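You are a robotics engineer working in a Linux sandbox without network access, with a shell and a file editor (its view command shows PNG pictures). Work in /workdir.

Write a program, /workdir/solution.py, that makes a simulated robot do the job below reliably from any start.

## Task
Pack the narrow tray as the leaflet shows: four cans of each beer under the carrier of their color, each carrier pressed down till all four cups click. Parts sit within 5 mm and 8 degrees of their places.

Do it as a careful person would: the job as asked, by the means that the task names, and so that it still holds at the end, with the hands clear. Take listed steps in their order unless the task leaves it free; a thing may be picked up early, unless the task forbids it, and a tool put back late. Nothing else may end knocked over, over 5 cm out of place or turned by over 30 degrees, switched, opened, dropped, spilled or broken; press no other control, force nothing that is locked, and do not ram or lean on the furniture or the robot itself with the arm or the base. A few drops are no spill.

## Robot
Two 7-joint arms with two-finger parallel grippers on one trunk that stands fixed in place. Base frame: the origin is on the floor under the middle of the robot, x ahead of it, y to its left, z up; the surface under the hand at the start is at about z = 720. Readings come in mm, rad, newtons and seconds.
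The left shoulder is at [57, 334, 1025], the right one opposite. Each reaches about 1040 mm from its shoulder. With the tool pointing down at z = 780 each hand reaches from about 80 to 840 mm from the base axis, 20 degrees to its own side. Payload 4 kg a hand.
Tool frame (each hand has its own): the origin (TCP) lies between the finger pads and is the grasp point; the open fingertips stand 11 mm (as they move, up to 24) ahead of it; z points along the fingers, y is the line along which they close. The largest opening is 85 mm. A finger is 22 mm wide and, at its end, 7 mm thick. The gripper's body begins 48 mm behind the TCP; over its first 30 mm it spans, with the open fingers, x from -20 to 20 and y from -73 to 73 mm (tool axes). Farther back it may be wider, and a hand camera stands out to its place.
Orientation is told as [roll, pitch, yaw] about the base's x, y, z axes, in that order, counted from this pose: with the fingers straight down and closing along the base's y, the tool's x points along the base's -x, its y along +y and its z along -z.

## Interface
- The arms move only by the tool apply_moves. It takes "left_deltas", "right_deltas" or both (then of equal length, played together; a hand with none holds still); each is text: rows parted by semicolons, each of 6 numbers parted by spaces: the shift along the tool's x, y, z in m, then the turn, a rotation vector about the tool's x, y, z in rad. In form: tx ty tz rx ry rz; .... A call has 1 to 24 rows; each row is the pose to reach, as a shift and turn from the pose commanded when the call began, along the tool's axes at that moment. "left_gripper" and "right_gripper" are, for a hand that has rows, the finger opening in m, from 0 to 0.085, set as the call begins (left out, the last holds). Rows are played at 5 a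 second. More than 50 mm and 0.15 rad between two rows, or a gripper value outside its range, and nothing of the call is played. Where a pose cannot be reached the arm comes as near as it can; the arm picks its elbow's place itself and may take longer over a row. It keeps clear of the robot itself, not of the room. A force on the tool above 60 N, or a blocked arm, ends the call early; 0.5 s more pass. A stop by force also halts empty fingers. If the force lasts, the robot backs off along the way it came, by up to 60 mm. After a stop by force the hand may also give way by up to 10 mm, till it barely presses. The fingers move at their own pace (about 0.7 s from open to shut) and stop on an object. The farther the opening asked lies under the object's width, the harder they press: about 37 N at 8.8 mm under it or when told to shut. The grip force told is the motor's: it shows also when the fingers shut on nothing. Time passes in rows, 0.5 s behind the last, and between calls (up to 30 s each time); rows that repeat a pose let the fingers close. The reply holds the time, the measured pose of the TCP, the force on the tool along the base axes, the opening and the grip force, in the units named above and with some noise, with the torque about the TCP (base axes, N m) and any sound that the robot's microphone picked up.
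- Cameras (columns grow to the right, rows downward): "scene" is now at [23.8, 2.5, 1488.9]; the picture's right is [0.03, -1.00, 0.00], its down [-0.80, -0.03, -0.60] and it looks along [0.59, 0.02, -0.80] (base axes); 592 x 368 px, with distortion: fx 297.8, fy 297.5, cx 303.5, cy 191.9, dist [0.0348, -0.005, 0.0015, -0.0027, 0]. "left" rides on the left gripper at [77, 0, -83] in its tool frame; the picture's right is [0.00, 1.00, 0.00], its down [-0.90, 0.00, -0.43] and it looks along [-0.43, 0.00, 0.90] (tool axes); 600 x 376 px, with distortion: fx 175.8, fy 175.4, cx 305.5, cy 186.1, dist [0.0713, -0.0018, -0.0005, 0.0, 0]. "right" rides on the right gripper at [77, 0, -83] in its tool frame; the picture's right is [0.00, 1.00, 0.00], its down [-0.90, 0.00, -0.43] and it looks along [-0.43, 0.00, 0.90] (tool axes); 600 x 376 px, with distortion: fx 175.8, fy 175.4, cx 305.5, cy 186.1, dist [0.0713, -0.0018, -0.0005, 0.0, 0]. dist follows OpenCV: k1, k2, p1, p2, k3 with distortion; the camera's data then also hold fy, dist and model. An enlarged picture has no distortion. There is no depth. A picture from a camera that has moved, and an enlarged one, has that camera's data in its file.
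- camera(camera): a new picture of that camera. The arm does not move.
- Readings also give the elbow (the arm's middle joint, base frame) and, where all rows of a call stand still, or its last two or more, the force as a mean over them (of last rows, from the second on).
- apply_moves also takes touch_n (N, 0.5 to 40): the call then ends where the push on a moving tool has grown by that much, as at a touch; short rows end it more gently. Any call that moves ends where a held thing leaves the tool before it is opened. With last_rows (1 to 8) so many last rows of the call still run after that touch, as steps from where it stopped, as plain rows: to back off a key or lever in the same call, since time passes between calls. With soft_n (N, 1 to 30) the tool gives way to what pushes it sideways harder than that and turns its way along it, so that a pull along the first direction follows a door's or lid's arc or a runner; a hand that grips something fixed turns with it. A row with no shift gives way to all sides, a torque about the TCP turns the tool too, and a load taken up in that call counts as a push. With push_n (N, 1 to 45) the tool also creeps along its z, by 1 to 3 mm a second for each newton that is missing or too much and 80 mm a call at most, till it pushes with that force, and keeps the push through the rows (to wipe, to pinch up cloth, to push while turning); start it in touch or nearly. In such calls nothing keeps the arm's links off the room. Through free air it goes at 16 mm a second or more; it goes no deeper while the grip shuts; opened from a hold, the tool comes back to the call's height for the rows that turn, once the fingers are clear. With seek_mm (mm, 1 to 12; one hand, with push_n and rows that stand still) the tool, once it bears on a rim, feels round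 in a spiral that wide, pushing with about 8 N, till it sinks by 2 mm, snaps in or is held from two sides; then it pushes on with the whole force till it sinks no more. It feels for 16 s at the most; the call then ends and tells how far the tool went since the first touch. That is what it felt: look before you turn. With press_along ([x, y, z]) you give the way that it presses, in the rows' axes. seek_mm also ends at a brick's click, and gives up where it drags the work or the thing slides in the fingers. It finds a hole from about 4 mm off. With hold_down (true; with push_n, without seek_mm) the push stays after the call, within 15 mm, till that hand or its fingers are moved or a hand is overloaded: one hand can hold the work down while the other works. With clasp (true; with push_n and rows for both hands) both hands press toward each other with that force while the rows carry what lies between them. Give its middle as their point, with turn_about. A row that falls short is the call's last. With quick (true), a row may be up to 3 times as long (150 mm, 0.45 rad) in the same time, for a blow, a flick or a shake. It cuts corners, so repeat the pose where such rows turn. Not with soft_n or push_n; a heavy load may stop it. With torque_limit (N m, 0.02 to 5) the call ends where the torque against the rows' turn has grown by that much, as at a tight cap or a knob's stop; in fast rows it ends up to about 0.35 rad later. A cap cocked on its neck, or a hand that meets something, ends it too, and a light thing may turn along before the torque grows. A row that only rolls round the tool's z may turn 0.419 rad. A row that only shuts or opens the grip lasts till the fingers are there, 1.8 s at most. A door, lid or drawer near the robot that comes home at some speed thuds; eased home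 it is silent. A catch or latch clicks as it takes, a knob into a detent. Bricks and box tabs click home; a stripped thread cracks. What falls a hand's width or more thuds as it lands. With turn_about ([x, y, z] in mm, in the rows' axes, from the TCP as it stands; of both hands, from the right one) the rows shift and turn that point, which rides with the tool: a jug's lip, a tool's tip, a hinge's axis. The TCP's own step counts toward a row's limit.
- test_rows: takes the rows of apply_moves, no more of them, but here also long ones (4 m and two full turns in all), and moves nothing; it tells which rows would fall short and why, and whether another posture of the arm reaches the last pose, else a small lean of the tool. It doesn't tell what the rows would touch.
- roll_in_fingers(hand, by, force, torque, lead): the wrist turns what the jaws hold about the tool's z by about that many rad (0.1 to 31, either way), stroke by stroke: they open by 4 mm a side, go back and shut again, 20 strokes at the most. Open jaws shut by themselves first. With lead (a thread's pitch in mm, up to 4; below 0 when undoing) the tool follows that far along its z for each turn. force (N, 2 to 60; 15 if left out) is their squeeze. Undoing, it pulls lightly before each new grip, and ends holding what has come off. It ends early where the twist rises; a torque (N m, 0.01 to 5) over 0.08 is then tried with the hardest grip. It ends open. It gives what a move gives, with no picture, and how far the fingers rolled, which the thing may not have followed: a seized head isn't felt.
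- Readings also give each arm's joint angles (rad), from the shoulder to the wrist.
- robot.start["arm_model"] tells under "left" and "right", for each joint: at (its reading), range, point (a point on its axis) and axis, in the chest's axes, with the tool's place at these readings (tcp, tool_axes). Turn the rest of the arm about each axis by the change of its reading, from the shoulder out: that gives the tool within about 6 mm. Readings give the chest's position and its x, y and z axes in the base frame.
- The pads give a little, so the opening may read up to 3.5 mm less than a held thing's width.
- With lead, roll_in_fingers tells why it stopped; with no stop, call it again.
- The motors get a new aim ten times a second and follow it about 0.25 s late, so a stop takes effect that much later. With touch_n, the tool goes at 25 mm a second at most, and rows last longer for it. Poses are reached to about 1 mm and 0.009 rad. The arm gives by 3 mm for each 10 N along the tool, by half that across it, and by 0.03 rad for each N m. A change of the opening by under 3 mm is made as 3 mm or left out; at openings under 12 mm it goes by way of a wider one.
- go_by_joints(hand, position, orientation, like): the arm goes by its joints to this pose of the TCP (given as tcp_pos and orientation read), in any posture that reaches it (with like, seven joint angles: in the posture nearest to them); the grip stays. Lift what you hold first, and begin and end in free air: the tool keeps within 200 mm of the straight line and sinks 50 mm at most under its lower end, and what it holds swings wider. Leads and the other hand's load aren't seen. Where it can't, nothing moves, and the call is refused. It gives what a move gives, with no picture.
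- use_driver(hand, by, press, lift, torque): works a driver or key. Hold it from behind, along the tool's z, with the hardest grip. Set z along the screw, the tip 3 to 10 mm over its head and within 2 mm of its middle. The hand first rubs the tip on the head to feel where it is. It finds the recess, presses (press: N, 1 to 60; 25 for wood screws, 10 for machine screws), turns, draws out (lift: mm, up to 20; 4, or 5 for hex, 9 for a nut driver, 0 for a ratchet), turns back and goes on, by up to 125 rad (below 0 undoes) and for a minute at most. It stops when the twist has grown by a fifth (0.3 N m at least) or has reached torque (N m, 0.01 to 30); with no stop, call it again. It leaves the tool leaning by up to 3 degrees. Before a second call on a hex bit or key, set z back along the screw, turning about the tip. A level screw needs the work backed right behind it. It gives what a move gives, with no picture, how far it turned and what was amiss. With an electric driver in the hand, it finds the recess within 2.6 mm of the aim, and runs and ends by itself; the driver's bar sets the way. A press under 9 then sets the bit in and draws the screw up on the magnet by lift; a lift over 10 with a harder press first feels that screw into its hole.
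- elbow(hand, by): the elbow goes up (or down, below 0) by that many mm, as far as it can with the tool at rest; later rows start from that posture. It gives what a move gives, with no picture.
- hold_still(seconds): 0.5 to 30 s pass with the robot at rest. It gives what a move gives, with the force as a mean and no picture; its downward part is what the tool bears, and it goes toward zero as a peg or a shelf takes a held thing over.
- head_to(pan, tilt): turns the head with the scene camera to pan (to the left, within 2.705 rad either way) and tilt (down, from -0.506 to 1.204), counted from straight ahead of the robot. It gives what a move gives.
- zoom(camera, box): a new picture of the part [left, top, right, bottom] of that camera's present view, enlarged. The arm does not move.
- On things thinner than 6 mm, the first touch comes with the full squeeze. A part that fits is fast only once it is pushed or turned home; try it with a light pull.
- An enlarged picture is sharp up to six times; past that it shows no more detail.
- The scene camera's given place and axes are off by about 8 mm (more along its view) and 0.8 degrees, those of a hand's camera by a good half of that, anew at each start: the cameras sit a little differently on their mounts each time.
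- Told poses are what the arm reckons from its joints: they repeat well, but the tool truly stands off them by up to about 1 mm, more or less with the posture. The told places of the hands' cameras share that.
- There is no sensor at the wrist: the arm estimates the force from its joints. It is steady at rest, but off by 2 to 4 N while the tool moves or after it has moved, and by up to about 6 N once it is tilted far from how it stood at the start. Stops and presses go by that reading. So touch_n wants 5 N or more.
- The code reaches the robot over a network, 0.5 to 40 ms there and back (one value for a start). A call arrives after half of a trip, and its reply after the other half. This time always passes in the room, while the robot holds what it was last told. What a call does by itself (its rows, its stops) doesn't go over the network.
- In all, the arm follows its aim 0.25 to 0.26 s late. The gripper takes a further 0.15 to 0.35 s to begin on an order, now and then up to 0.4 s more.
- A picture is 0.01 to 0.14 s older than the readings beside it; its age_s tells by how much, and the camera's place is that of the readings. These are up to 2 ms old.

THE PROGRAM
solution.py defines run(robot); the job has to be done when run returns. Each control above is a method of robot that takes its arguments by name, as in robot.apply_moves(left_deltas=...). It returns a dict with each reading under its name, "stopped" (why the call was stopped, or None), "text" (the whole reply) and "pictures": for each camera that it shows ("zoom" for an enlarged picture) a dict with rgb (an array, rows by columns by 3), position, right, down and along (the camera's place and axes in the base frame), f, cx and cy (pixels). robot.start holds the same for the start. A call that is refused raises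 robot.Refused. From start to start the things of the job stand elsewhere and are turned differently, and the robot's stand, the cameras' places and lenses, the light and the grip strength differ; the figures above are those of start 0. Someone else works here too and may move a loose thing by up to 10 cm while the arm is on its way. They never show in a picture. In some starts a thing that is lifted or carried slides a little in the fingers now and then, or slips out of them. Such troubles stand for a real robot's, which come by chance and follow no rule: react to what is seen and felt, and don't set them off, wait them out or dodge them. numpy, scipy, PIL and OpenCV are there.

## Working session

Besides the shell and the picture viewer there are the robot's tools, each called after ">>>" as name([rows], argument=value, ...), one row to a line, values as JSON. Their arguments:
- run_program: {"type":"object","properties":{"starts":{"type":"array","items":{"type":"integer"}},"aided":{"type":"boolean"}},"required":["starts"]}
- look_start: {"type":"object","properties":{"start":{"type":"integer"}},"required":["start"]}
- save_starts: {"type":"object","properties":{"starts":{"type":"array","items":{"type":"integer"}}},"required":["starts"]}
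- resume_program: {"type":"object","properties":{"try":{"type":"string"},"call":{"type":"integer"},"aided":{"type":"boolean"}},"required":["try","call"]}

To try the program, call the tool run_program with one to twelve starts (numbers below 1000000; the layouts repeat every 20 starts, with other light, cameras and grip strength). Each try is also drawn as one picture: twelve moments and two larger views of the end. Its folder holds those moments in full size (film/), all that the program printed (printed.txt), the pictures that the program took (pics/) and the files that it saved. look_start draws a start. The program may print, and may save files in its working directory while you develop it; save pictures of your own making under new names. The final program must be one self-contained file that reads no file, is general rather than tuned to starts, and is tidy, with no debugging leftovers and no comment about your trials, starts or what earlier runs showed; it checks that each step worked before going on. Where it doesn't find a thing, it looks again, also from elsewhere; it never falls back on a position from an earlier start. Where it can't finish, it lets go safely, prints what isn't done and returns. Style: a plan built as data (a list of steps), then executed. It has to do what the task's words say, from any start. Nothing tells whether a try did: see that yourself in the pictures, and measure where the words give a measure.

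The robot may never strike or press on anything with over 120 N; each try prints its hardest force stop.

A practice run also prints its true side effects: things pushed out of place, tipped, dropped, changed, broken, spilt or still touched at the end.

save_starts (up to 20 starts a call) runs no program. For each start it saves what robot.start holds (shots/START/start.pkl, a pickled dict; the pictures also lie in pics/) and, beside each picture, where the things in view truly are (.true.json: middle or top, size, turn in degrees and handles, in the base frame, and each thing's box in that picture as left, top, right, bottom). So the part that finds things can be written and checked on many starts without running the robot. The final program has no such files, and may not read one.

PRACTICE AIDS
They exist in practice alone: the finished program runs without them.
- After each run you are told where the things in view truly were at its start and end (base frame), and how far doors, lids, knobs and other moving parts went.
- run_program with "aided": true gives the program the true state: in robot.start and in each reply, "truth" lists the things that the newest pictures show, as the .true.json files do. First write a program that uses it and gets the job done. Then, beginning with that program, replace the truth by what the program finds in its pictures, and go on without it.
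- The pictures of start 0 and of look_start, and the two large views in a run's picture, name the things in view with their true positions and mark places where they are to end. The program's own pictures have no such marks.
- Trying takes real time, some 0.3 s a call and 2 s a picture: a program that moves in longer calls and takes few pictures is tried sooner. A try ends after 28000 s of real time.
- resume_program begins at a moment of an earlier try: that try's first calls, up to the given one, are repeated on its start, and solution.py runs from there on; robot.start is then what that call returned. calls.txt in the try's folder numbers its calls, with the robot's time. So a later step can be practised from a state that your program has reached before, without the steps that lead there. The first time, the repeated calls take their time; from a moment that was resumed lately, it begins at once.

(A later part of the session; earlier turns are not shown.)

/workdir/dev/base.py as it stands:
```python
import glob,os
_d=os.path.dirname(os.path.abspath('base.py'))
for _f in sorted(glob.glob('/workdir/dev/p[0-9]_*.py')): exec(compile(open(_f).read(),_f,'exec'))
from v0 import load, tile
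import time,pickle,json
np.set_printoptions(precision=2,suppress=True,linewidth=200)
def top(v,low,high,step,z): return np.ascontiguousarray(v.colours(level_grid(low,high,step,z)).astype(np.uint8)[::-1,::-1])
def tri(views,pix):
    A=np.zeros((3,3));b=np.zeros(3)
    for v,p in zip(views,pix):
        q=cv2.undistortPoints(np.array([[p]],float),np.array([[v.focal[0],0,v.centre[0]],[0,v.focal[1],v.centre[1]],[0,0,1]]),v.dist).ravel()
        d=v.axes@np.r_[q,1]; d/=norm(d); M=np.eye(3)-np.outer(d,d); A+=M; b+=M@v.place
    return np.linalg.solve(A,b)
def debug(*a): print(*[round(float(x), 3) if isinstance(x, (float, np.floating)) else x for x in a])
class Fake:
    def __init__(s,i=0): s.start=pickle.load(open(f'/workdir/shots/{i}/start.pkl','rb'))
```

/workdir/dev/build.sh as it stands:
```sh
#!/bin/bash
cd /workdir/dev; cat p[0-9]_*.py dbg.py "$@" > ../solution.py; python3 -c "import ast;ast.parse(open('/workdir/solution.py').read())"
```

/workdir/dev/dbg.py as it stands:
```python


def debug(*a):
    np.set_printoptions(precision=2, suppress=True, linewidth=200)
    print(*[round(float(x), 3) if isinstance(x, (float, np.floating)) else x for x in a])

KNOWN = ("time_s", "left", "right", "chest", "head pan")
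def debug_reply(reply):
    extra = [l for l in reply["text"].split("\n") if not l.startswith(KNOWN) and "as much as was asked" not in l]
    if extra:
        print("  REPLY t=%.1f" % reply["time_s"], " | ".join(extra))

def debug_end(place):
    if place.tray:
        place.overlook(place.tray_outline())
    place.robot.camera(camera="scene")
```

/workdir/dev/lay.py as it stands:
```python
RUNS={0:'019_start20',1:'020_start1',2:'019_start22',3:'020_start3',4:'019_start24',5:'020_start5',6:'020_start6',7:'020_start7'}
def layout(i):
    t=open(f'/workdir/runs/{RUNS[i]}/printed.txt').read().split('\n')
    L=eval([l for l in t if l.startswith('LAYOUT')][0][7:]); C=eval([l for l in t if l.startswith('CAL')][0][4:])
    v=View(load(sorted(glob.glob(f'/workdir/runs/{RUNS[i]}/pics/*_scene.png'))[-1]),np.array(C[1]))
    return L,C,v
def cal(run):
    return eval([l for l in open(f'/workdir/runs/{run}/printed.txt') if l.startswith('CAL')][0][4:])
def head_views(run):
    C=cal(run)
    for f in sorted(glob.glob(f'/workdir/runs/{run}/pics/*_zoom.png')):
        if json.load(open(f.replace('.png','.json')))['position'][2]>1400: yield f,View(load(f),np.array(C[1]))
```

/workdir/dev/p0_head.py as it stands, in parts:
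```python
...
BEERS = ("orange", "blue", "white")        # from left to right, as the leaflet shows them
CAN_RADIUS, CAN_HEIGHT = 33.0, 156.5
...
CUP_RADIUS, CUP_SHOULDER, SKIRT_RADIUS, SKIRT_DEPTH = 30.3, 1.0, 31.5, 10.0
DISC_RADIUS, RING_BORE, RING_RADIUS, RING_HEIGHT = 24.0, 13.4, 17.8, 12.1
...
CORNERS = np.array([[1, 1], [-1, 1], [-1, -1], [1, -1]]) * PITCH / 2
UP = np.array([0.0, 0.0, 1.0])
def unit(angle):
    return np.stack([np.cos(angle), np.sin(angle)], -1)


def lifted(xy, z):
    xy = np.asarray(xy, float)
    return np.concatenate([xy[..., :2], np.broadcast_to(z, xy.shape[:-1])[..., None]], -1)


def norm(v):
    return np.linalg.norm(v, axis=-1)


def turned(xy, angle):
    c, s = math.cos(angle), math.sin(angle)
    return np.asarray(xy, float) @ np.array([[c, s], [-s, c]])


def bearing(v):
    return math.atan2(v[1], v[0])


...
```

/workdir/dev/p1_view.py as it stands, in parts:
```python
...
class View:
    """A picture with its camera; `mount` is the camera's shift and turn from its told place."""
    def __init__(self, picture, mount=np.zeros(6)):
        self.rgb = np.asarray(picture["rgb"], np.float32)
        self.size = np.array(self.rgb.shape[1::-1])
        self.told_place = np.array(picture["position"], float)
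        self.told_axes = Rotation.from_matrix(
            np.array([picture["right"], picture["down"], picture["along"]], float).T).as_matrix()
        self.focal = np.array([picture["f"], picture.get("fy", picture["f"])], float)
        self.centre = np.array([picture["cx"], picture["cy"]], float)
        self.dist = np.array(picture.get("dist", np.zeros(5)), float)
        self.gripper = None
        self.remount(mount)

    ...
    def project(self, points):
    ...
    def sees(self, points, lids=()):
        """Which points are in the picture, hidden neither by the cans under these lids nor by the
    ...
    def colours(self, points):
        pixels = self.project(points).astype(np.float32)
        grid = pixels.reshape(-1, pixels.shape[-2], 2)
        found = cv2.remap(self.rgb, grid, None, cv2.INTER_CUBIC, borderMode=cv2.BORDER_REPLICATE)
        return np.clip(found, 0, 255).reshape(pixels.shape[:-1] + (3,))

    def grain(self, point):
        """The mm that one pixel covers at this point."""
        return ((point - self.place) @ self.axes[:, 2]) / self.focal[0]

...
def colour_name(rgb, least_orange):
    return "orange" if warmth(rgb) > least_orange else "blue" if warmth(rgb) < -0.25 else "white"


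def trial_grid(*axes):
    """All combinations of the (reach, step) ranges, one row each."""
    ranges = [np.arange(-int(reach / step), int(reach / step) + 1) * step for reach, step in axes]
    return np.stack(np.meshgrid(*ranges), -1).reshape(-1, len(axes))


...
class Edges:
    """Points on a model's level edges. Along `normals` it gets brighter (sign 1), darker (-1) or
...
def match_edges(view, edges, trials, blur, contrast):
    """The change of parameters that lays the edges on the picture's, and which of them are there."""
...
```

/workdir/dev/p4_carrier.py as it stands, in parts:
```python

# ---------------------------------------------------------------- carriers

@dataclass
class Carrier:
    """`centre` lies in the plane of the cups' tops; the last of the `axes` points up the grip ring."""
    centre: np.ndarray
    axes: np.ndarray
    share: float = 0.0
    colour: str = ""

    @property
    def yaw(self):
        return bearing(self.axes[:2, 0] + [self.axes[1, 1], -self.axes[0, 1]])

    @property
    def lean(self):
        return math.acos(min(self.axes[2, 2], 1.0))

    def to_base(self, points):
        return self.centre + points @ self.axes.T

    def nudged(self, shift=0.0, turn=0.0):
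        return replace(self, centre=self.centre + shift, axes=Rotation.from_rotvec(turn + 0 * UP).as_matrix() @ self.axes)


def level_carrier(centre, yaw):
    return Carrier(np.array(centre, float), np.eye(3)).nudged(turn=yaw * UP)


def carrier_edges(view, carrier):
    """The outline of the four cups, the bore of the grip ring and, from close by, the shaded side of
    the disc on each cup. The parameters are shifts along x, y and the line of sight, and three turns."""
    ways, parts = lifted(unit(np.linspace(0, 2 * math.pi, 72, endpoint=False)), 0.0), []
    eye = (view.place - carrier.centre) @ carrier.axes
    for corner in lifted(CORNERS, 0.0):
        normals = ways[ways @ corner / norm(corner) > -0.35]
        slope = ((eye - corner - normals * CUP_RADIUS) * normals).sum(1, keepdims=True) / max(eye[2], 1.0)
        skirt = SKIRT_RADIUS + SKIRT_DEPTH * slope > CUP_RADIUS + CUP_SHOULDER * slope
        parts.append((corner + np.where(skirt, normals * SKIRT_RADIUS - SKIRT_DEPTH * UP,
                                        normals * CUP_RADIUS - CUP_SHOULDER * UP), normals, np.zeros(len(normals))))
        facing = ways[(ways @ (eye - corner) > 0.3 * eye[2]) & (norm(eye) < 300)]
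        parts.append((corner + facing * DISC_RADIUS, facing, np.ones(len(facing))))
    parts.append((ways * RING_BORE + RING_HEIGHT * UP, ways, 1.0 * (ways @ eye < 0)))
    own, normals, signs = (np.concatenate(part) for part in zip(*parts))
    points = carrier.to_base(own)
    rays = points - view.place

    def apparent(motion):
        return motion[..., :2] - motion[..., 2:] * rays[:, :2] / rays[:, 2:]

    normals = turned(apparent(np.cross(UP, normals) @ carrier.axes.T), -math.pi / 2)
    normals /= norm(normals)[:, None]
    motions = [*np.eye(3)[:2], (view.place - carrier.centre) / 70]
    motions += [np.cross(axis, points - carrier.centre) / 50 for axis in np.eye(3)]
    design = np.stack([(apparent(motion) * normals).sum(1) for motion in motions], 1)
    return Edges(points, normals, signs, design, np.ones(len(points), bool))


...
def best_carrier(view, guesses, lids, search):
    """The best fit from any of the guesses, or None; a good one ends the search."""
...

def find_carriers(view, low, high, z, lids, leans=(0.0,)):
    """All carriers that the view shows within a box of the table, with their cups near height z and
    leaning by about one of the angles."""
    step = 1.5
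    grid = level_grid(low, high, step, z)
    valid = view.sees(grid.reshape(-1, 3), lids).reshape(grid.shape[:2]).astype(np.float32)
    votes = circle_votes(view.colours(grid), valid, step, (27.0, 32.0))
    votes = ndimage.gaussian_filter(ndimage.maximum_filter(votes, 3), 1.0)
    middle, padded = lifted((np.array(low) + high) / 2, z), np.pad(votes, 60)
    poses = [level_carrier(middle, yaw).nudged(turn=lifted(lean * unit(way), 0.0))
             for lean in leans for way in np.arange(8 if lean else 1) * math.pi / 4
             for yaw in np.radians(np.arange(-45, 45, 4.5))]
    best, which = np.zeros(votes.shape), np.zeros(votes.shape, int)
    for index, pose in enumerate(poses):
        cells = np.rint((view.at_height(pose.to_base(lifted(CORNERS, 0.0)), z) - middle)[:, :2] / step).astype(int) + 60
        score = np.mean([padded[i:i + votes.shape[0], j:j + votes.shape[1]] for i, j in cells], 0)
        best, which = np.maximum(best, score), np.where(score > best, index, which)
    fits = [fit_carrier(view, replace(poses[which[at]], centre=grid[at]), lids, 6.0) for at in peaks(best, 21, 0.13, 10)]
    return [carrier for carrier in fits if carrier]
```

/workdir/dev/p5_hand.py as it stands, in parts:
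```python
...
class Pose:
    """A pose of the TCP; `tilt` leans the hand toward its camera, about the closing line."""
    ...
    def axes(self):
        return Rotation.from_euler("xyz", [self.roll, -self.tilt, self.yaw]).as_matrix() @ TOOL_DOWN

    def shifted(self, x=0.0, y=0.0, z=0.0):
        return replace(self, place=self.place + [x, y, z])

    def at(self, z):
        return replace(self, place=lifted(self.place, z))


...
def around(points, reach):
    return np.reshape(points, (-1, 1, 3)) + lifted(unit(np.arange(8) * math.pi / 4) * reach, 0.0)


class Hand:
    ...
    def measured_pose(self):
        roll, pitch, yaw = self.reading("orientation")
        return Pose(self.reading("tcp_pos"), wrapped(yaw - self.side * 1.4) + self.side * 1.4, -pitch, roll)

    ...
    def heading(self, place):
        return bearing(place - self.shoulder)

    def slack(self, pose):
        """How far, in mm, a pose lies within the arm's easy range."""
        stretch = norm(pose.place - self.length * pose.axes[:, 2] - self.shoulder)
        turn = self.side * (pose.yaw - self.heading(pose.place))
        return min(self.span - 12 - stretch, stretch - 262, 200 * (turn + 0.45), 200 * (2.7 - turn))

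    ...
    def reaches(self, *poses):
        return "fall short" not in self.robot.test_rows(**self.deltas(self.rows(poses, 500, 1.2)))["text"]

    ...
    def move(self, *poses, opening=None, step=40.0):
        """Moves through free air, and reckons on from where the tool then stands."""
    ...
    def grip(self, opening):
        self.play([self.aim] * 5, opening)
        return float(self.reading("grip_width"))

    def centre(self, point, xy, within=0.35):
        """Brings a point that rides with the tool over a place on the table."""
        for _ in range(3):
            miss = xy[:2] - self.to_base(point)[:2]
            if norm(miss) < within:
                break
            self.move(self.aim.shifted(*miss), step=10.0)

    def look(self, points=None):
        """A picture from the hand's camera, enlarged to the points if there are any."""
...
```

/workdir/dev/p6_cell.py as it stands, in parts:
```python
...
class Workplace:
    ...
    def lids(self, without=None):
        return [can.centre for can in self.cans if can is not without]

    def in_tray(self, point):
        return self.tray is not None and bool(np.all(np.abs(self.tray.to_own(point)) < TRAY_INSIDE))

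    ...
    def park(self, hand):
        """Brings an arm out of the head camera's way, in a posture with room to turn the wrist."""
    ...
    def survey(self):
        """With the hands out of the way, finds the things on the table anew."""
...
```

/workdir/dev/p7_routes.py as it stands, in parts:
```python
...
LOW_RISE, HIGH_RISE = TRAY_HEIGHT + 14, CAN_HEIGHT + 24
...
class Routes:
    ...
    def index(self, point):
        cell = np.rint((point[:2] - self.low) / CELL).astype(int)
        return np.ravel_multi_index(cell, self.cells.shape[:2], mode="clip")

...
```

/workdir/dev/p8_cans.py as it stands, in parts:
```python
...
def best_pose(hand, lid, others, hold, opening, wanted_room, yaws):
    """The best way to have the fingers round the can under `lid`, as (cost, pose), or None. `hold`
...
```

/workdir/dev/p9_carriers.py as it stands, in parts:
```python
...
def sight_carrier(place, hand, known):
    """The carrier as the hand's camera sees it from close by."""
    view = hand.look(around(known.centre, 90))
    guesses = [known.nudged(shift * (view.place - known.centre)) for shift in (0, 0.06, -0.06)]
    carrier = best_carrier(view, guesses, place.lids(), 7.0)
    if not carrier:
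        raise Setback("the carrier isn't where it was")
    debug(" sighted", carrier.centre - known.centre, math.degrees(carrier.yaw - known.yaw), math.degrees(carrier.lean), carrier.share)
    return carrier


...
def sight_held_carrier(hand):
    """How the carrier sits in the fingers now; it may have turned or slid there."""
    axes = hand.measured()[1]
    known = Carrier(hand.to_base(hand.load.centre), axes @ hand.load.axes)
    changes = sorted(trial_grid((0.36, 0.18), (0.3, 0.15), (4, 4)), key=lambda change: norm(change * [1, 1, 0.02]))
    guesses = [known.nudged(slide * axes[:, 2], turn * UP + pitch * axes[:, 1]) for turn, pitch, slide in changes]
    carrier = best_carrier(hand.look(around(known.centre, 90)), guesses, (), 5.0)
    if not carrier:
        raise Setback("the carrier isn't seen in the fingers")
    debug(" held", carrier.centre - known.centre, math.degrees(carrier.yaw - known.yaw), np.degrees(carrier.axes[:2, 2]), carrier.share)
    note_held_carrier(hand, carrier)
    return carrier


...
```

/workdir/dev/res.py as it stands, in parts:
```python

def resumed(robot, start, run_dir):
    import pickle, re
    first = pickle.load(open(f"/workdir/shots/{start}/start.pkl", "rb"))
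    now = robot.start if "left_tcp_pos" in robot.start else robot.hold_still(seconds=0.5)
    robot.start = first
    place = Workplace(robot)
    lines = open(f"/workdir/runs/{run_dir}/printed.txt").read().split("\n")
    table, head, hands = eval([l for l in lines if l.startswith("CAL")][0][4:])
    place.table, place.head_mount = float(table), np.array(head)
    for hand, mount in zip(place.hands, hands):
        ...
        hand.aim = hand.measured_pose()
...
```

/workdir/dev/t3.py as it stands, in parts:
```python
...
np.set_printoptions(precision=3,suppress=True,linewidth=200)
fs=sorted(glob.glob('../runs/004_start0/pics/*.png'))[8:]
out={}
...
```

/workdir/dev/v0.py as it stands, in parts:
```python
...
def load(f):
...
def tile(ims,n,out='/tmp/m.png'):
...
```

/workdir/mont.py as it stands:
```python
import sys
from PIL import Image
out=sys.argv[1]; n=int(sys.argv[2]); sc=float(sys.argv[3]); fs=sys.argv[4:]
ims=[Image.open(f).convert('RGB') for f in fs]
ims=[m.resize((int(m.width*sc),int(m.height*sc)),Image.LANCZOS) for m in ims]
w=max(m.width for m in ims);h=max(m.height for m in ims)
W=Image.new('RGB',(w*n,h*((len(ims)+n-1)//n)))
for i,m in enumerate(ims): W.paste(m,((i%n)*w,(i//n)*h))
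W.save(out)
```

View /tmp/m.png

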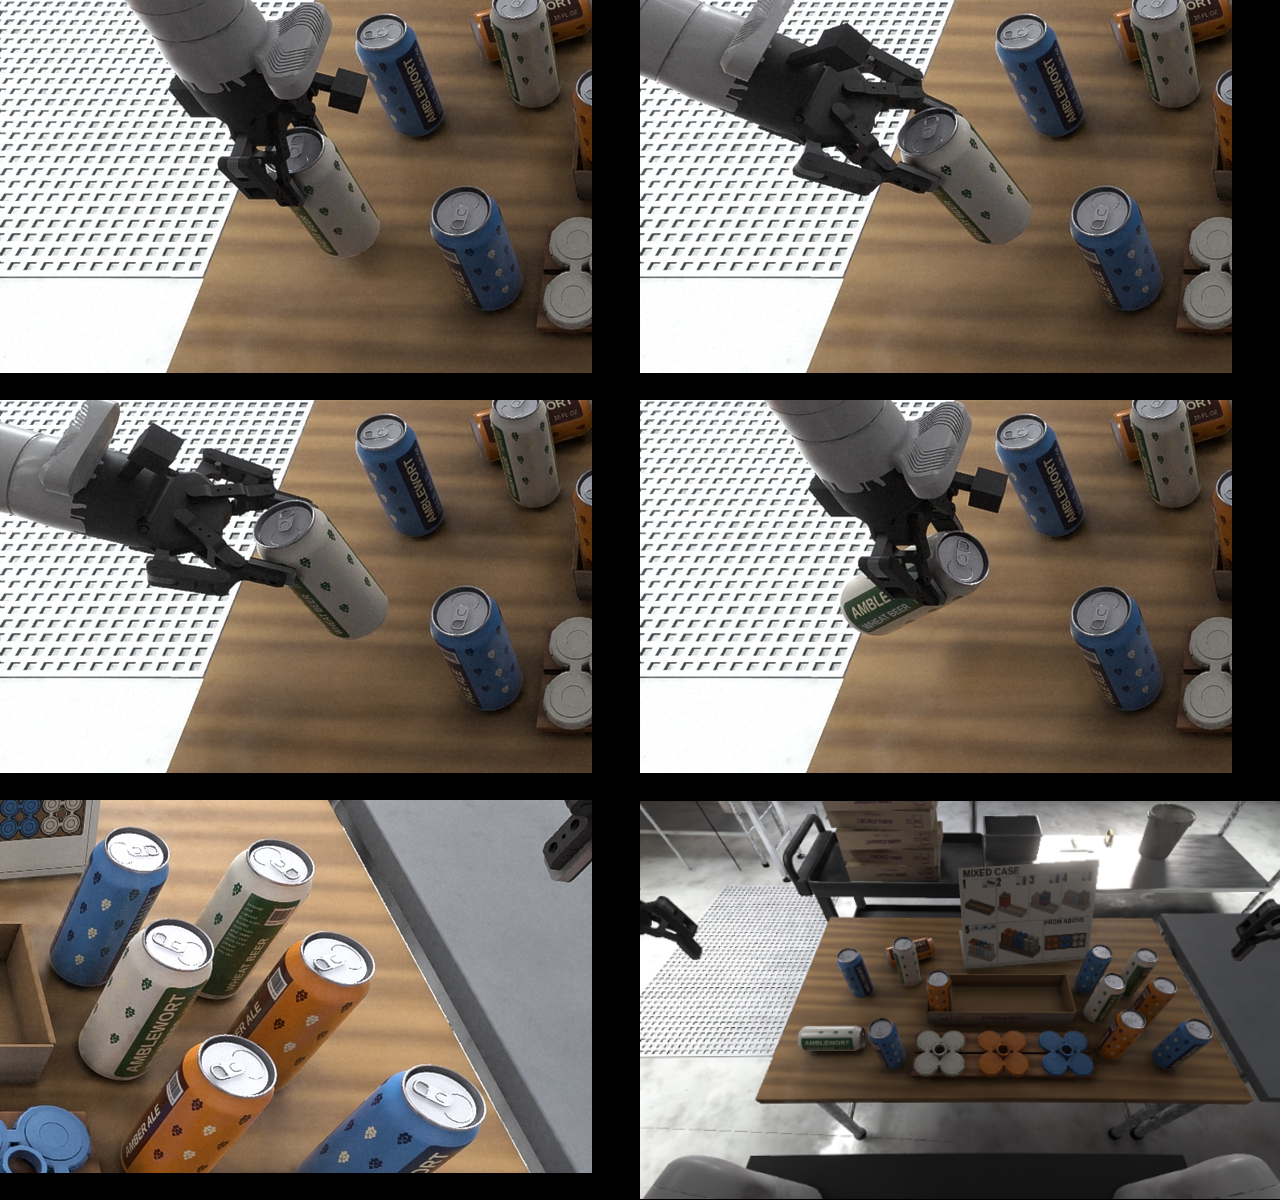

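```bash
cd /workdir/dev && mkdir -p old/v31 && cp p[0-9]_*.py old/v31/ && tail -5 /workdir/runs/034_start64/calls.txt && python3 - <<'EOF'
s=open('p4_carrier.py').read()
head,rest=s.split("def carrier_edges(view, carrier):")
new_head='''
# ---------------------------------------------------------------- things that may lean

@dataclass
class Solid:
    """A carrier or a can in any pose; the last of the `axes` points to its top."""
    centre: np.ndarray
    axes: np.ndarray
    share: float = 0.0
    colour: str = ""

    @property
    def yaw(self):
        return bearing(self.axes[:2, 0] + [self.axes[1, 1], -self.axes[0, 1]])

    @property
    def lean(self):
        return math.acos(np.clip(self.axes[2, 2], -1, 1))

    def to_base(self, points):
        return self.centre + points @ self.axes.T

    def to_own(self, points):
        return (points - self.centre) @ self.axes

    def nudged(self, shift=0.0, turn=0.0):
        return replace(self, centre=self.centre + shift, axes=Rotation.from_rotvec(turn + 0 * UP).as_matrix() @ self.axes)


def level_solid(centre, yaw):
    return Solid(np.array(centre, float), np.eye(3)).nudged(turn=yaw * UP)


def solid_edges(view, solid, outline, lids):
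    """The edges that `outline` gives for the camera's place, as points, tangents and signs in the solid's
    own axes. The parameters are shifts along x, y and the line of sight, and three turns."""
    own, tangents, signs = (np.concatenate(part) for part in zip(*outline(solid.to_own(view.place))))
    points = solid.to_base(own)
    rays = points - view.place

    def apparent(motion):
        return motion[..., :2] - motion[..., 2:] * rays[:, :2] / rays[:, 2:]

    normals = turned(apparent(tangents @ solid.axes.T), -math.pi / 2)
    normals /= norm(normals)[:, None] + 1e-9
    motions = [*np.eye(3)[:2], (view.place - solid.centre) / 70]
    motions += [np.cross(axis, points - solid.centre) / 50 for axis in np.eye(3)]
    design = np.stack([(apparent(motion) * normals).sum(1) for motion in motions], 1)
    return Edges(points, normals, signs, design, view.sees(points, lids))


def fit_solid(view, solid, outline, lids, search):
    """Lays a solid's outline on the picture's edges; its `share` tells how much of it is there."""
    blur, step = max(0.6, 0.9 * view.grain(solid.centre)), max(1.0, search / 5)
    coarse = trial_grid((search, step), (search, step), (3, 1.5), (0, 1), (0, 1), (search, step))
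    for trials in (coarse, *[trial_grid(*[(size, size)] * 6) for size in (2.0, 1.5, 1.0)], np.zeros((1, 6))):
        edges = solid_edges(view, solid, outline, lids)
        change, found = match_edges(view, edges, trials, blur, 0.015)
        solid = solid.nudged([*change[:2], 0] + (view.place - solid.centre) * change[2] / 70, change[3:] / 50)
        solid.share = found.sum() / max(edges.visible.sum(), 80)
        if solid.share < 0.25:
            break
    return solid


def best_fit(fits):
    """The best of the fits that aren't None; a good one ends the search."""
    best = None
    for fit in filter(None, fits):
        best = fit if not best or fit.share > best.share else best
        if best.share > 0.75:
            break
    return best
'''
open('p4_a_solid.py','w').write(new_head)
find=rest[rest.index("def find_carriers"):].replace("level_carrier","level_solid")
open('p4_carrier.py','w').write('''

# ---------------------------------------------------------------- carriers

def carrier_outline(eye):
    """The outline of the four cups, the bore of the grip ring and, from close by, the shaded side of
    the disc on each cup. A carrier's centre lies in the plane of its cups' tops."""
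    ways = lifted(unit(np.linspace(0, 2 * math.pi, 72, endpoint=False)), 0.0)
    for corner in lifted(CORNERS, 0.0):
        normals = ways[ways @ corner / norm(corner) > -0.35]
        slope = ((eye - corner - normals * CUP_RADIUS) * normals).sum(1, keepdims=True) / max(eye[2], 1.0)
        skirt = SKIRT_RADIUS + SKIRT_DEPTH * slope > CUP_RADIUS + CUP_SHOULDER * slope
        outmost = np.where(skirt, normals * SKIRT_RADIUS - SKIRT_DEPTH * UP, normals * CUP_RADIUS - CUP_SHOULDER * UP)
        yield corner + outmost, np.cross(UP, normals), np.zeros(len(normals))
        facing = ways[(ways @ (eye - corner) > 0.3 * eye[2]) & (norm(eye) < 300)]
        yield corner + facing * DISC_RADIUS, np.cross(UP, facing), np.ones(len(facing))
    yield ways * RING_BORE + RING_HEIGHT * UP, np.cross(UP, ways), 1.0 * (ways @ eye < 0)


def fit_carrier(view, guess, lids, search):
    """The carrier near `guess`, or None."""
    carrier = fit_solid(view, guess, carrier_outline, lids, search)
    if carrier.share < 0.58 or carrier.lean > 0.9:
        return None
    tops = carrier.to_base(lifted(CORNERS[:, None] * np.array([[0.8], [1.0], [1.3]]), 0.0))
    names = [colour_name(np.median(view.colours(cup), 0), 0.31) for cup in tops if view.sees(cup, lids).sum() > 1]
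    carrier.colour = max(BEERS, key=names.count)
    return carrier if names.count(carrier.colour) > 0.7 * len(names) else None


'''+find)
s=open('p9_carriers.py').read()
s=s.replace("level_carrier","level_solid").replace("known = Carrier(","known = Solid(")
s=s.replace("    carrier = best_carrier(view, guesses, place.lids(), 7.0)","    carrier = best_fit(fit_carrier(view, guess, place.lids(), 7.0) for guess in guesses)")
s=s.replace("    carrier = best_carrier(hand.look(around(known.centre, 90)), guesses, (), 5.0)","    view = hand.look(around(known.centre, 90))\n    carrier = best_fit(fit_carrier(view, guess, (), 5.0) for guess in guesses)")
open('p9_carriers.py','w').write(s)
EOF
cat > p4_fallen.py <<'EOF'


# ---------------------------------------------------------------- fallen cans

CAN_PROFILE = np.array([[24.5, 0], [CAN_RADIUS, 8], [CAN_RADIUS, 142], [27, 153], [27, CAN_HEIGHT]]) - [0, CAN_HEIGHT / 2]


def can_outline(eye):
    """A can's contour, the edges of its two ends and the end of its printed sleeve."""
    facing, shown = bearing(eye), [math.pi * (eye[2] < CAN_PROFILE[0, 1])]
    for (r, h), (next_r, next_h) in zip(CAN_PROFILE, CAN_PROFILE[1:]):
        cosine = (r + (eye[2] - h) * (next_r - r) / (next_h - h)) / max(norm(eye[:2]), 1e-6)
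        shown.append(math.acos(np.clip(cosine, -1, 1)))
        for way in unit(facing + np.array([-1, 1]) * shown[-1])[:2 * (abs(cosine) < 1)]:
            ends = lifted(way * [[r], [next_r]], np.array([h, next_h]))
            points = np.linspace(*ends, int(norm(ends[1] - ends[0]) / 2.5) + 2)[1:-1]
            yield points, np.tile(ends[1] - ends[0], (len(points), 1)), np.zeros(len(points))
    rim = math.pi if eye[2] > CAN_PROFILE[-1, 1] else min(shown[-1], shown[-2] + 0.2)
    for (r, h), arc in zip(CAN_PROFILE[[0, 1, -1]], (max(shown[:2]), max(shown[1:3]), rim)):
        ways = lifted(unit(facing + np.arange(-arc, arc, 2.5 / r)), 0.0)
        yield r * ways + h * UP, np.cross(UP, ways), np.zeros(len(ways))


def lying_can(centre, yaw, rise=0.0):
    """A can whose axis runs from foot to lid toward `yaw`, rising by an angle."""
    return Solid(centre, Rotation.from_euler("yz", [math.pi / 2 - rise, yaw]).as_matrix())
EOF
cat > t33.py <<'EOF'
exec(open('base.py').read()); exec(open('lay.py').read())
C=cal('031_start64'); T=float(C[0])
def draw(v,s,lids=()):
    e=solid_edges(v,s,can_outline,lids); ch,found=match_edges(v,e,np.zeros((1,6)),max(0.6,0.9*v.grain(s.centre)),0.015)
    im=cv2.resize(v.rgb.astype(np.uint8),None,fx=2,fy=2,interpolation=cv2.INTER_CUBIC)
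    for p,f,vis in zip(v.project(e.points),found,e.visible):
        if vis: cv2.circle(im,tuple(int(x) for x in (p+0.5)*2),1,(0,255,0) if f else (255,0,0),-1)
    return im
if __name__=='__main__':
    ims=[]; lids=[np.array([678,183,T+156.5]),np.array([631,327,T+156.5])]
    for n in (129,134,145,150):
        v=View(load(f'/workdir/runs/033_start64/pics/{n}_zoom.png'),np.array(C[2][0]))
        for flip in (0,math.pi):
            s=fit_solid(v,lying_can(np.array([771,193,T+33]),-1.18+flip),can_outline,lids,6.0)
            print(n,flip,s.centre,s.axes[:,2],s.share)
            if not flip: ims.append(draw(v,s,lids)[100:700,150:900])
    tile(ims,2)
EOF
python3 t33.py
```

```text
137 141.2 s zoom
138 141.5 s zoom
139 141.8 s zoom
140 142.1 s zoom
141 142.5 s zoom
129 0 [770.47 193.4  754.9 ] [ 0.4  -0.92 -0.01] 0.7333333333333333
129 3.141592653589793 [778.06 189.6  740.96] [-0.39  0.92 -0.  ] 0.5668202764976958
134 0 [770.93 193.54 754.6 ] [ 0.4  -0.92 -0.  ] 0.7318007662835249
134 3.141592653589793 [769.21 197.19 755.07] [-0.4   0.92  0.01] 0.6556016597510373
145 0 [782.37 191.34 735.86] [ 0.39 -0.92  0.01] 0.6844919786096256
145 3.141592653589793 [780.71 190.82 739.11] [-0.39  0.92  0.  ] 0.6368715083798883
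150 0 [769.48 195.7  755.05] [ 0.4  -0.92 -0.01] 0.6018518518518519
150 3.141592653589793 [790.78 186.95 731.12] [-0.38  0.92 -0.02] 0.5440414507772021
```

View /tmp/m.png

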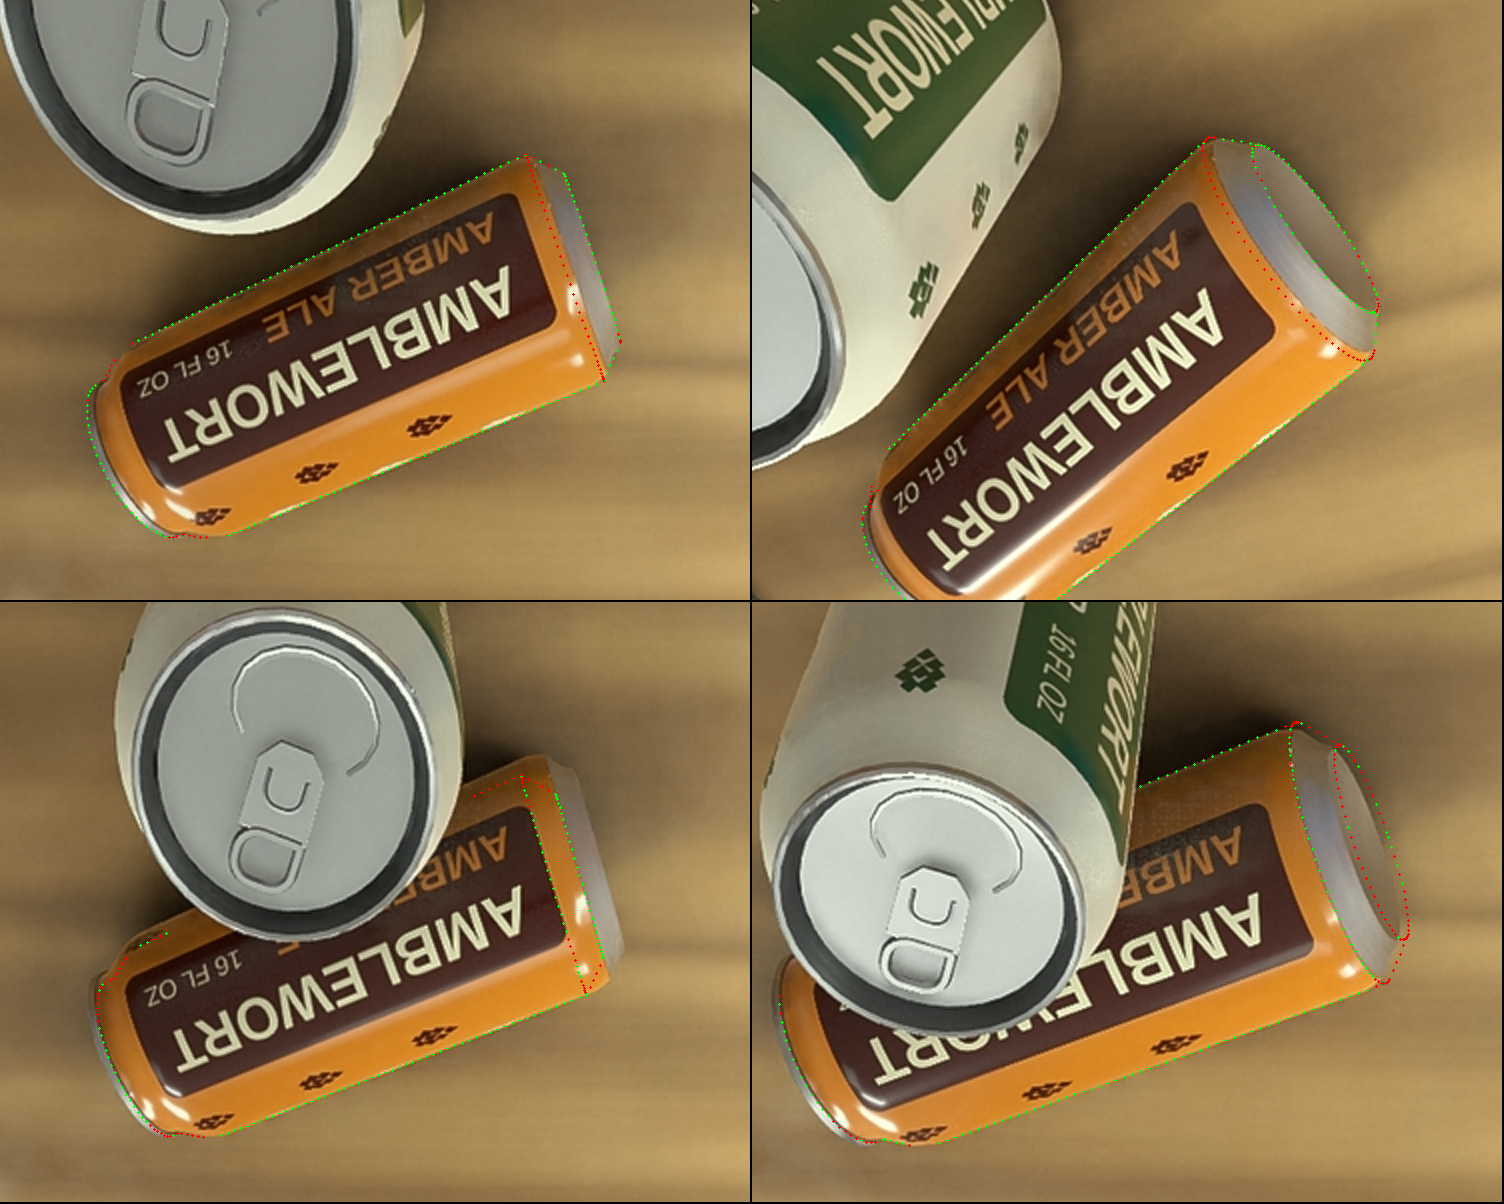

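```bash
cd /workdir/dev && cat > t34.py <<'EOF'
exec(open('t33.py').read().split("if __name__")[0])
s=lying_can(np.array([770.7,193.5,T+33]),math.atan2(-0.92,0.398))
ims=[]
for n in (129,134):
    v=View(load(f'/workdir/runs/033_start64/pics/{n}_zoom.png'),np.array(C[2][0]))
    eye=s.to_own(v.place); f=bearing(eye); print(eye)
    for sgn in (1,-1,0):
        a=f+sgn*math.acos(33/norm(eye[:2]))
        for h0 in (-6,132):
            hs=h0+np.arange(0,30,0.1); rs=np.arange(38,18,-0.1)
            H,R=np.meshgrid(hs,rs)
            P=lifted(R[...,None]*unit(a),H-CAN_HEIGHT/2)
            im=v.colours(s.to_base(P)).astype(np.uint8).copy()
            pr=np.c_[(CAN_PROFILE[:,1]+CAN_HEIGHT/2-h0)*10,(38-CAN_PROFILE[:,0])*10].astype(np.int32)
            cv2.polylines(im,[pr],False,(0,255,0),1)
            ims.append(im)
tile(ims,4)
EOF
python3 t34.py
```

```text
[-296.36  -79.5   -67.77]
[-259.    -74.53 -135.61]
```

View /tmp/m.png

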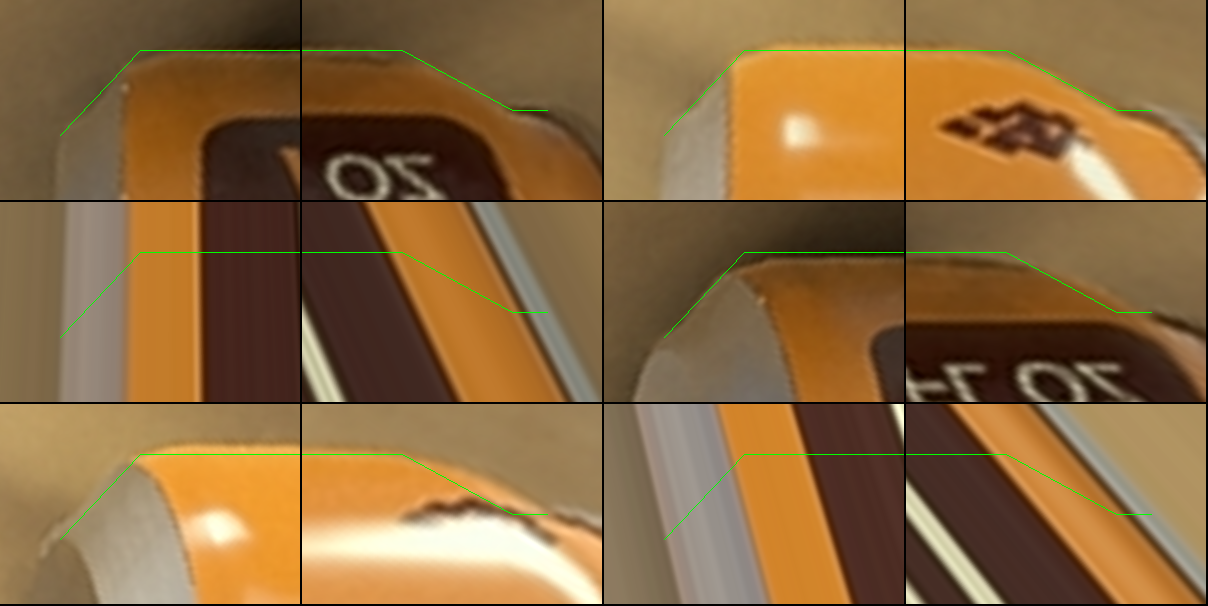

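>>> save_starts(starts=[60,61,62,63,65,66,67])

```text
shots/60: start.pkl, 
shots/61: start.pkl, 
shots/62: start.pkl, 
shots/63: start.pkl, 
shots/65: start.pkl, 
shots/66: start.pkl, 
shots/67: start.pkl, 
```

```bash
cd /workdir/dev && for s in 60 61 62 63 65 66 67; do grep -m3 -E "^survey (tray|cans|carriers)" ../runs/031_start$s/printed.txt; grep -n -m14 test_rows ../runs/031_start$s/calls.txt | tail -3 | tr '\n' ' '; echo; done; sed -n 40,64p ../runs/031_start60/calls.txt | tr '\n' ';'
```

```text
survey tray [580.63   8.12 779.3 ] 3.024 0.814
survey cans 12 o[527. 281.] b[397. 303.] b[572. 429.] o[735. 371.] w[631. 297.] w[388. 436.] o[ 423. -275.] o[ 528. -403.] b[ 668. -282.] b[ 421. -383.] w[ 558. -274.] w[ 682. -406.]
survey carriers b[ 407.  -154.1  748.6] yaw 0.2 lean 0.5 0.86 o[407.9  -0.  749.2] yaw -0.7 lean 0.2 0.86 w[406.1 175.4 750.4] yaw -0.0 lean 0.2 0.94
43:43 30.5 s test_rows 46:46 32.4 s test_rows 49:49 34.6 s test_rows 
survey tray [493.55  33.4  779.12] -8.766 0.814
survey cans 12 b[324. 303.] o[422. 306.] o[633. 317.] b[516. 436.] w[276. 428.] w[534. 314.] o[ 325. -282.] o[ 426. -383.] b[ 317. -416.] b[ 628. -261.] w[ 506. -277.] w[ 535. -394.]
survey carriers b[ 305.6 -154.7  749.8] yaw 0.4 lean 0.7 0.84 w[304.1 174.9 752.1] yaw -0.1 lean 0.4 0.88 o[306.3  10.4 747.1] yaw 0.3 lean 1.1 0.69
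43:43 33.1 s test_rows 46:46 35.3 s test_rows 49:49 37.5 s test_rows 
survey tray [620.14 -21.51 779.62] -1.751 0.971
survey cans 12 o[576. 239.] b[454. 249.] o[753. 380.] w[473. 385.] b[599. 381.] w[756. 239.] o[ 466. -332.] b[ 423. -432.] o[ 579. -477.] b[ 735. -330.] w[ 568. -332.] w[ 680. -426.]
survey carriers w[456.  125.3 749.3] yaw -0.0 lean 0.4 0.85 b[ 457.5 -205.2  747.6] yaw 0.2 lean 0.5 0.85 o[458.8 -45.  745.4] yaw -0.0 lean 0.6 0.76
43:43 29.5 s test_rows 46:46 31.4 s test_rows 49:49 33.6 s test_rows 
survey tray [522.22  97.16 779.19] 14.759 0.98
survey cans 12 o[425. 374.] b[325. 402.] w[358. 509.] b[460. 535.] o[577. 522.] w[616. 421.] b[ 561. -181.] o[ 424. -282.] o[ 293. -177.] b[ 300. -291.] w[ 421. -182.] w[ 527. -316.]
survey carriers b[304.5 -54.1 751.1] yaw 0.1 lean 0.8 0.87 w[304.7 275.1 751.7] yaw -0.2 lean 0.4 0.90 o[304.8 110.5 751.2] yaw 0.1 lean 0.4 0.76
43:43 32.2 s test_rows 46:46 34.3 s test_rows 49:49 36.4 s test_rows 
survey tray [539.41 -23.02 779.49] 2.917 0.951
survey cans 12 b[361. 263.] o[474. 253.] o[633. 362.] w[396. 394.] b[503. 402.] w[582. 250.] o[ 371. -331.] o[ 476. -431.] b[ 620. -315.] b[ 333. -454.] w[ 506. -314.] w[ 607. -447.]
survey carriers b[ 355.1 -203.5  750.9] yaw 0.3 lean 0.6 0.85 w[353.9 126.  751.7] yaw 0.2 lean 0.0 0.89 o[356.7 -38.9 746.8] yaw 0.4 lean 0.6 0.74
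43:43 31.1 s test_rows 46:46 33.1 s test_rows 49:49 35.3 s test_rows 
survey tray [542.04 -29.55 778.84] -0.745 0.98
survey cans 12 o[478. 250.] o[686. 245.] b[374. 249.] w[578. 279.] w[367. 389.] b[565. 391.] o[ 375. -331.] o[ 475. -431.] b[ 594. -324.] b[ 370. -433.] w[ 480. -302.] w[ 651. -435.]
survey carriers w[355.6 125.6 749.5] yaw -0.0 lean 0.2 0.89 b[ 355.7 -203.7  749.4] yaw 0.1 lean 0.4 0.83 o[356.9 -39.1 746.8] yaw 0.1 lean 0.5 0.73
43:43 30.5 s test_rows 46:46 32.5 s test_rows 49:49 34.9 s test_rows 
survey tray [474.92  50.61 779.15] 3.792 0.931
survey cans 12 o[424. 330.] b[324. 352.] b[436. 448.] o[536. 470.] w[536. 343.] w[274. 476.] o[ 336. -231.] o[ 427. -367.] b[ 291. -360.] b[ 524. -226.] w[ 426. -232.] w[ 573. -343.]
survey carriers b[ 305.9 -104.5  749.5] yaw 0.3 lean 0.8 0.82 w[303.8 224.5 752.7] yaw 0.1 lean 0.4 0.89 o[319.6  62.9 717. ] yaw 1.6 lean 5.9 0.69
44:44 48.0 s test_rows 47:47 50.0 s test_rows 50:50 52.2 s test_rows 
40 28.5 s test_rows;41 30.4 s apply_moves;42 30.4 s zoom;43 30.5 s test_rows;44 32.4 s apply_moves;45 32.4 s zoom;46 32.4 s test_rows;47 34.5 s apply_moves;48 34.6 s zoom;49 34.6 s test_rows;50 36.3 s apply_moves;51 36.4 s zoom;52 36.4 s test_rows;53 38.1 s apply_moves;54 38.1 s zoom;55 38.2 s test_rows;56 42.7 s apply_moves;57 50.7 s zoom;58 52.9 s zoom;59 54.1 s zoom;60 54.5 s zoom;61 54.6 s zoom;62 54.8 s zoom;63 59.2 s test_rows;64 61.5 s apply_moves;
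```

```bash
cd /workdir/dev && cat > rig.py <<'EOF'

def let_fall(place, colour, own, yaw, tilt, height=73.0, pick=0):
    """Rig: lets a can of that colour fall at a place given in the tray's axes."""
    can = sorted((c for c in place.cans if c.colour == colour and not place.in_tray(c.centre)),
                 key=lambda c: norm(c.centre[:2] - place.tray.to_base(own)))[pick]
    others = place.lids(without=can)
    hand = place.hands[0 if place.tray.to_own(can.centre)[1] > 0 else 1]
    opt = None
    for t in (0, 0.2, 0.4):
        opt = opt or best_pose(hand, can.centre, others, (t, 18, 0), 85, 10, np.radians(np.arange(-180, 181, 7.5)))
    pose = opt[1]
    hand.move(pose.shifted(z=75), opening=85)
    hand.move(pose, step=20)
    hand.grip(54)
    over = Pose(lifted(place.tray.to_base(own), pose.place[2] + HIGH_RISE), yaw, pose.tilt)
    try:
        hand.move(pose.shifted(z=HIGH_RISE), over)
        low = over.at(pose.place[2] + height)
        hand.move(low, replace(low, tilt=low.tilt + tilt))
    except Setback as e:
        print(e)
    hand.grip(85)
    hand.move(hand.aim.at(place.table + 330))
    hand.aim = hand.measured_pose()
    robot = place.robot
    robot.hold_still(seconds=2)
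    place.park(hand)
    return lifted(place.tray.to_base(own), place.table + 33), hand


def photos(place, spot, hand):
    for turn, tilt, back in ((0.0, 0.45, 0), (0.9, 0.3, 90)):
        pose = Pose(spot, hand.heading(spot) + hand.side * turn, tilt)
        pose.place = lifted(spot[:2] + (100 - back) * unit(pose.yaw), place.table + 300)
        for shift in (0, 60, 120):
            p = pose.shifted(*-shift * unit(hand.heading(spot)))
            if hand.slack(p) > 5 and hand.reaches(p):
                hand.move(p)
                hand.look(around(spot, 200))
                break
    place.park(hand)
EOF
cat > e15.py <<'EOF'

def run(robot):
    start = START
    place = resumed(robot, start, f"031_start{start}")
    place.calibrated = True
    place.survey()
    for job in JOBS:
        spot, hand = let_fall(place, *job)
        photos(place, spot, hand)
        place.survey()
    debug_end(place)
EOF
cat > /tmp/j.py <<'EOF'
START=60
JOBS=[("white",(0,185),0.0,0.0,73),("blue",(10,-60),1.57*-1,-0.5,73),("orange",(-100,-170),0.0,0.0,73),("white",(0,-290),-1.2,-0.5,50)]
EOF
./build.sh res.py rig.py /tmp/j.py e15.py
```

```text
(no output)
```

>>> resume_program(try="031_start60", call=56)

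```text
start 60: the program ran to its end; ended at 175 s after 126 calls; force stops 0; side effects: none; picture: runs/036_start60/film.png
truly, at the start (base frame, mm): 
truly, at the end (base frame, mm): 
survey tray [580.63   8.14 779.3 ] 3.02 0.833
  packed 
survey cans 12 o[ 423. -275.] b[ 421. -383.] o[ 528. -403.] w[ 558. -274.] b[397. 303.] o[527. 281.] w[388. 436.] b[ 669. -282.] w[ 682. -406.] b[572. 429.] o[735. 371.] w[631. 297.]
survey carriers b[ 407.  -154.1  748.6] yaw 0.2 lean 0.5 0.89 w[406.1 175.4 750.4] yaw -0.0 lean 0.2 0.95 o[407.8   0.  749.5] yaw -0.7 lean 0.2 0.86
  REPLY t=59.0 heard: thud
survey tray [580.56   8.8  779.3 ] 3.022 0.814
  packed 
survey cans 11 o[527. 281.] b[397. 303.] b[572. 429.] o[735. 371.] w[388. 435.] o[ 423. -275.] o[ 528. -403.] b[ 421. -383.] b[ 668. -282.] w[ 558. -274.] w[ 682. -406.]
  REPLY t=88.4 heard: thud
survey tray [578.53   6.97 779.3 ] 5.672 0.216
survey tray [596.35 -13.09 779.3 ] 4.933 0.745
  packed 
survey cans 10 o[527. 281.] b[397. 303.] b[572. 429.] o[735. 371.] w[388. 435.] o[ 423. -275.] o[ 528. -403.] b[ 421. -383.] w[ 558. -274.] w[ 682. -406.]
survey tray [601.46 -17.9  779.3 ] 6.631 0.139
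survey tray [600.76 -12.31 779.3 ] 6.64 0.847
  packed 
survey cans 10 o[527. 281.] b[397. 303.] b[572. 429.] o[735. 371.] w[388. 435.] o[ 528. -403.] b[ 421. -383.] w[ 558. -274.] w[ 682. -406.] o[ 517. -192.]
survey tray [600.54 -11.54 779.3 ] 6.623 0.833
  packed 
survey cans 10 o[527. 281.] b[397. 303.] b[572. 429.] o[735. 371.] w[388. 435.] o[ 516. -192.] o[ 528. -403.] b[ 421. -383.] w[ 618. -255.] w[ 682. -406.]
```

```bash
cd /workdir/runs/036_start60 && python3 - <<'EOF'
import glob,json,subprocess
fs=[f for f in sorted(glob.glob('pics/*.png')) if json.load(open(f.replace('.png','.json')))['position'][2]<1400]
print(fs)
subprocess.run(['python3','/workdir/mont.py','/tmp/m.png','2','1.0']+fs+sorted(glob.glob('pics/*.png'))[-2:])
EOF
```

```text
['pics/090_zoom.png', 'pics/093_zoom.png', 'pics/122_zoom.png', 'pics/126_zoom.png', 'pics/157_zoom.png', 'pics/160_zoom.png', 'pics/191_zoom.png', 'pics/194_zoom.png']
```

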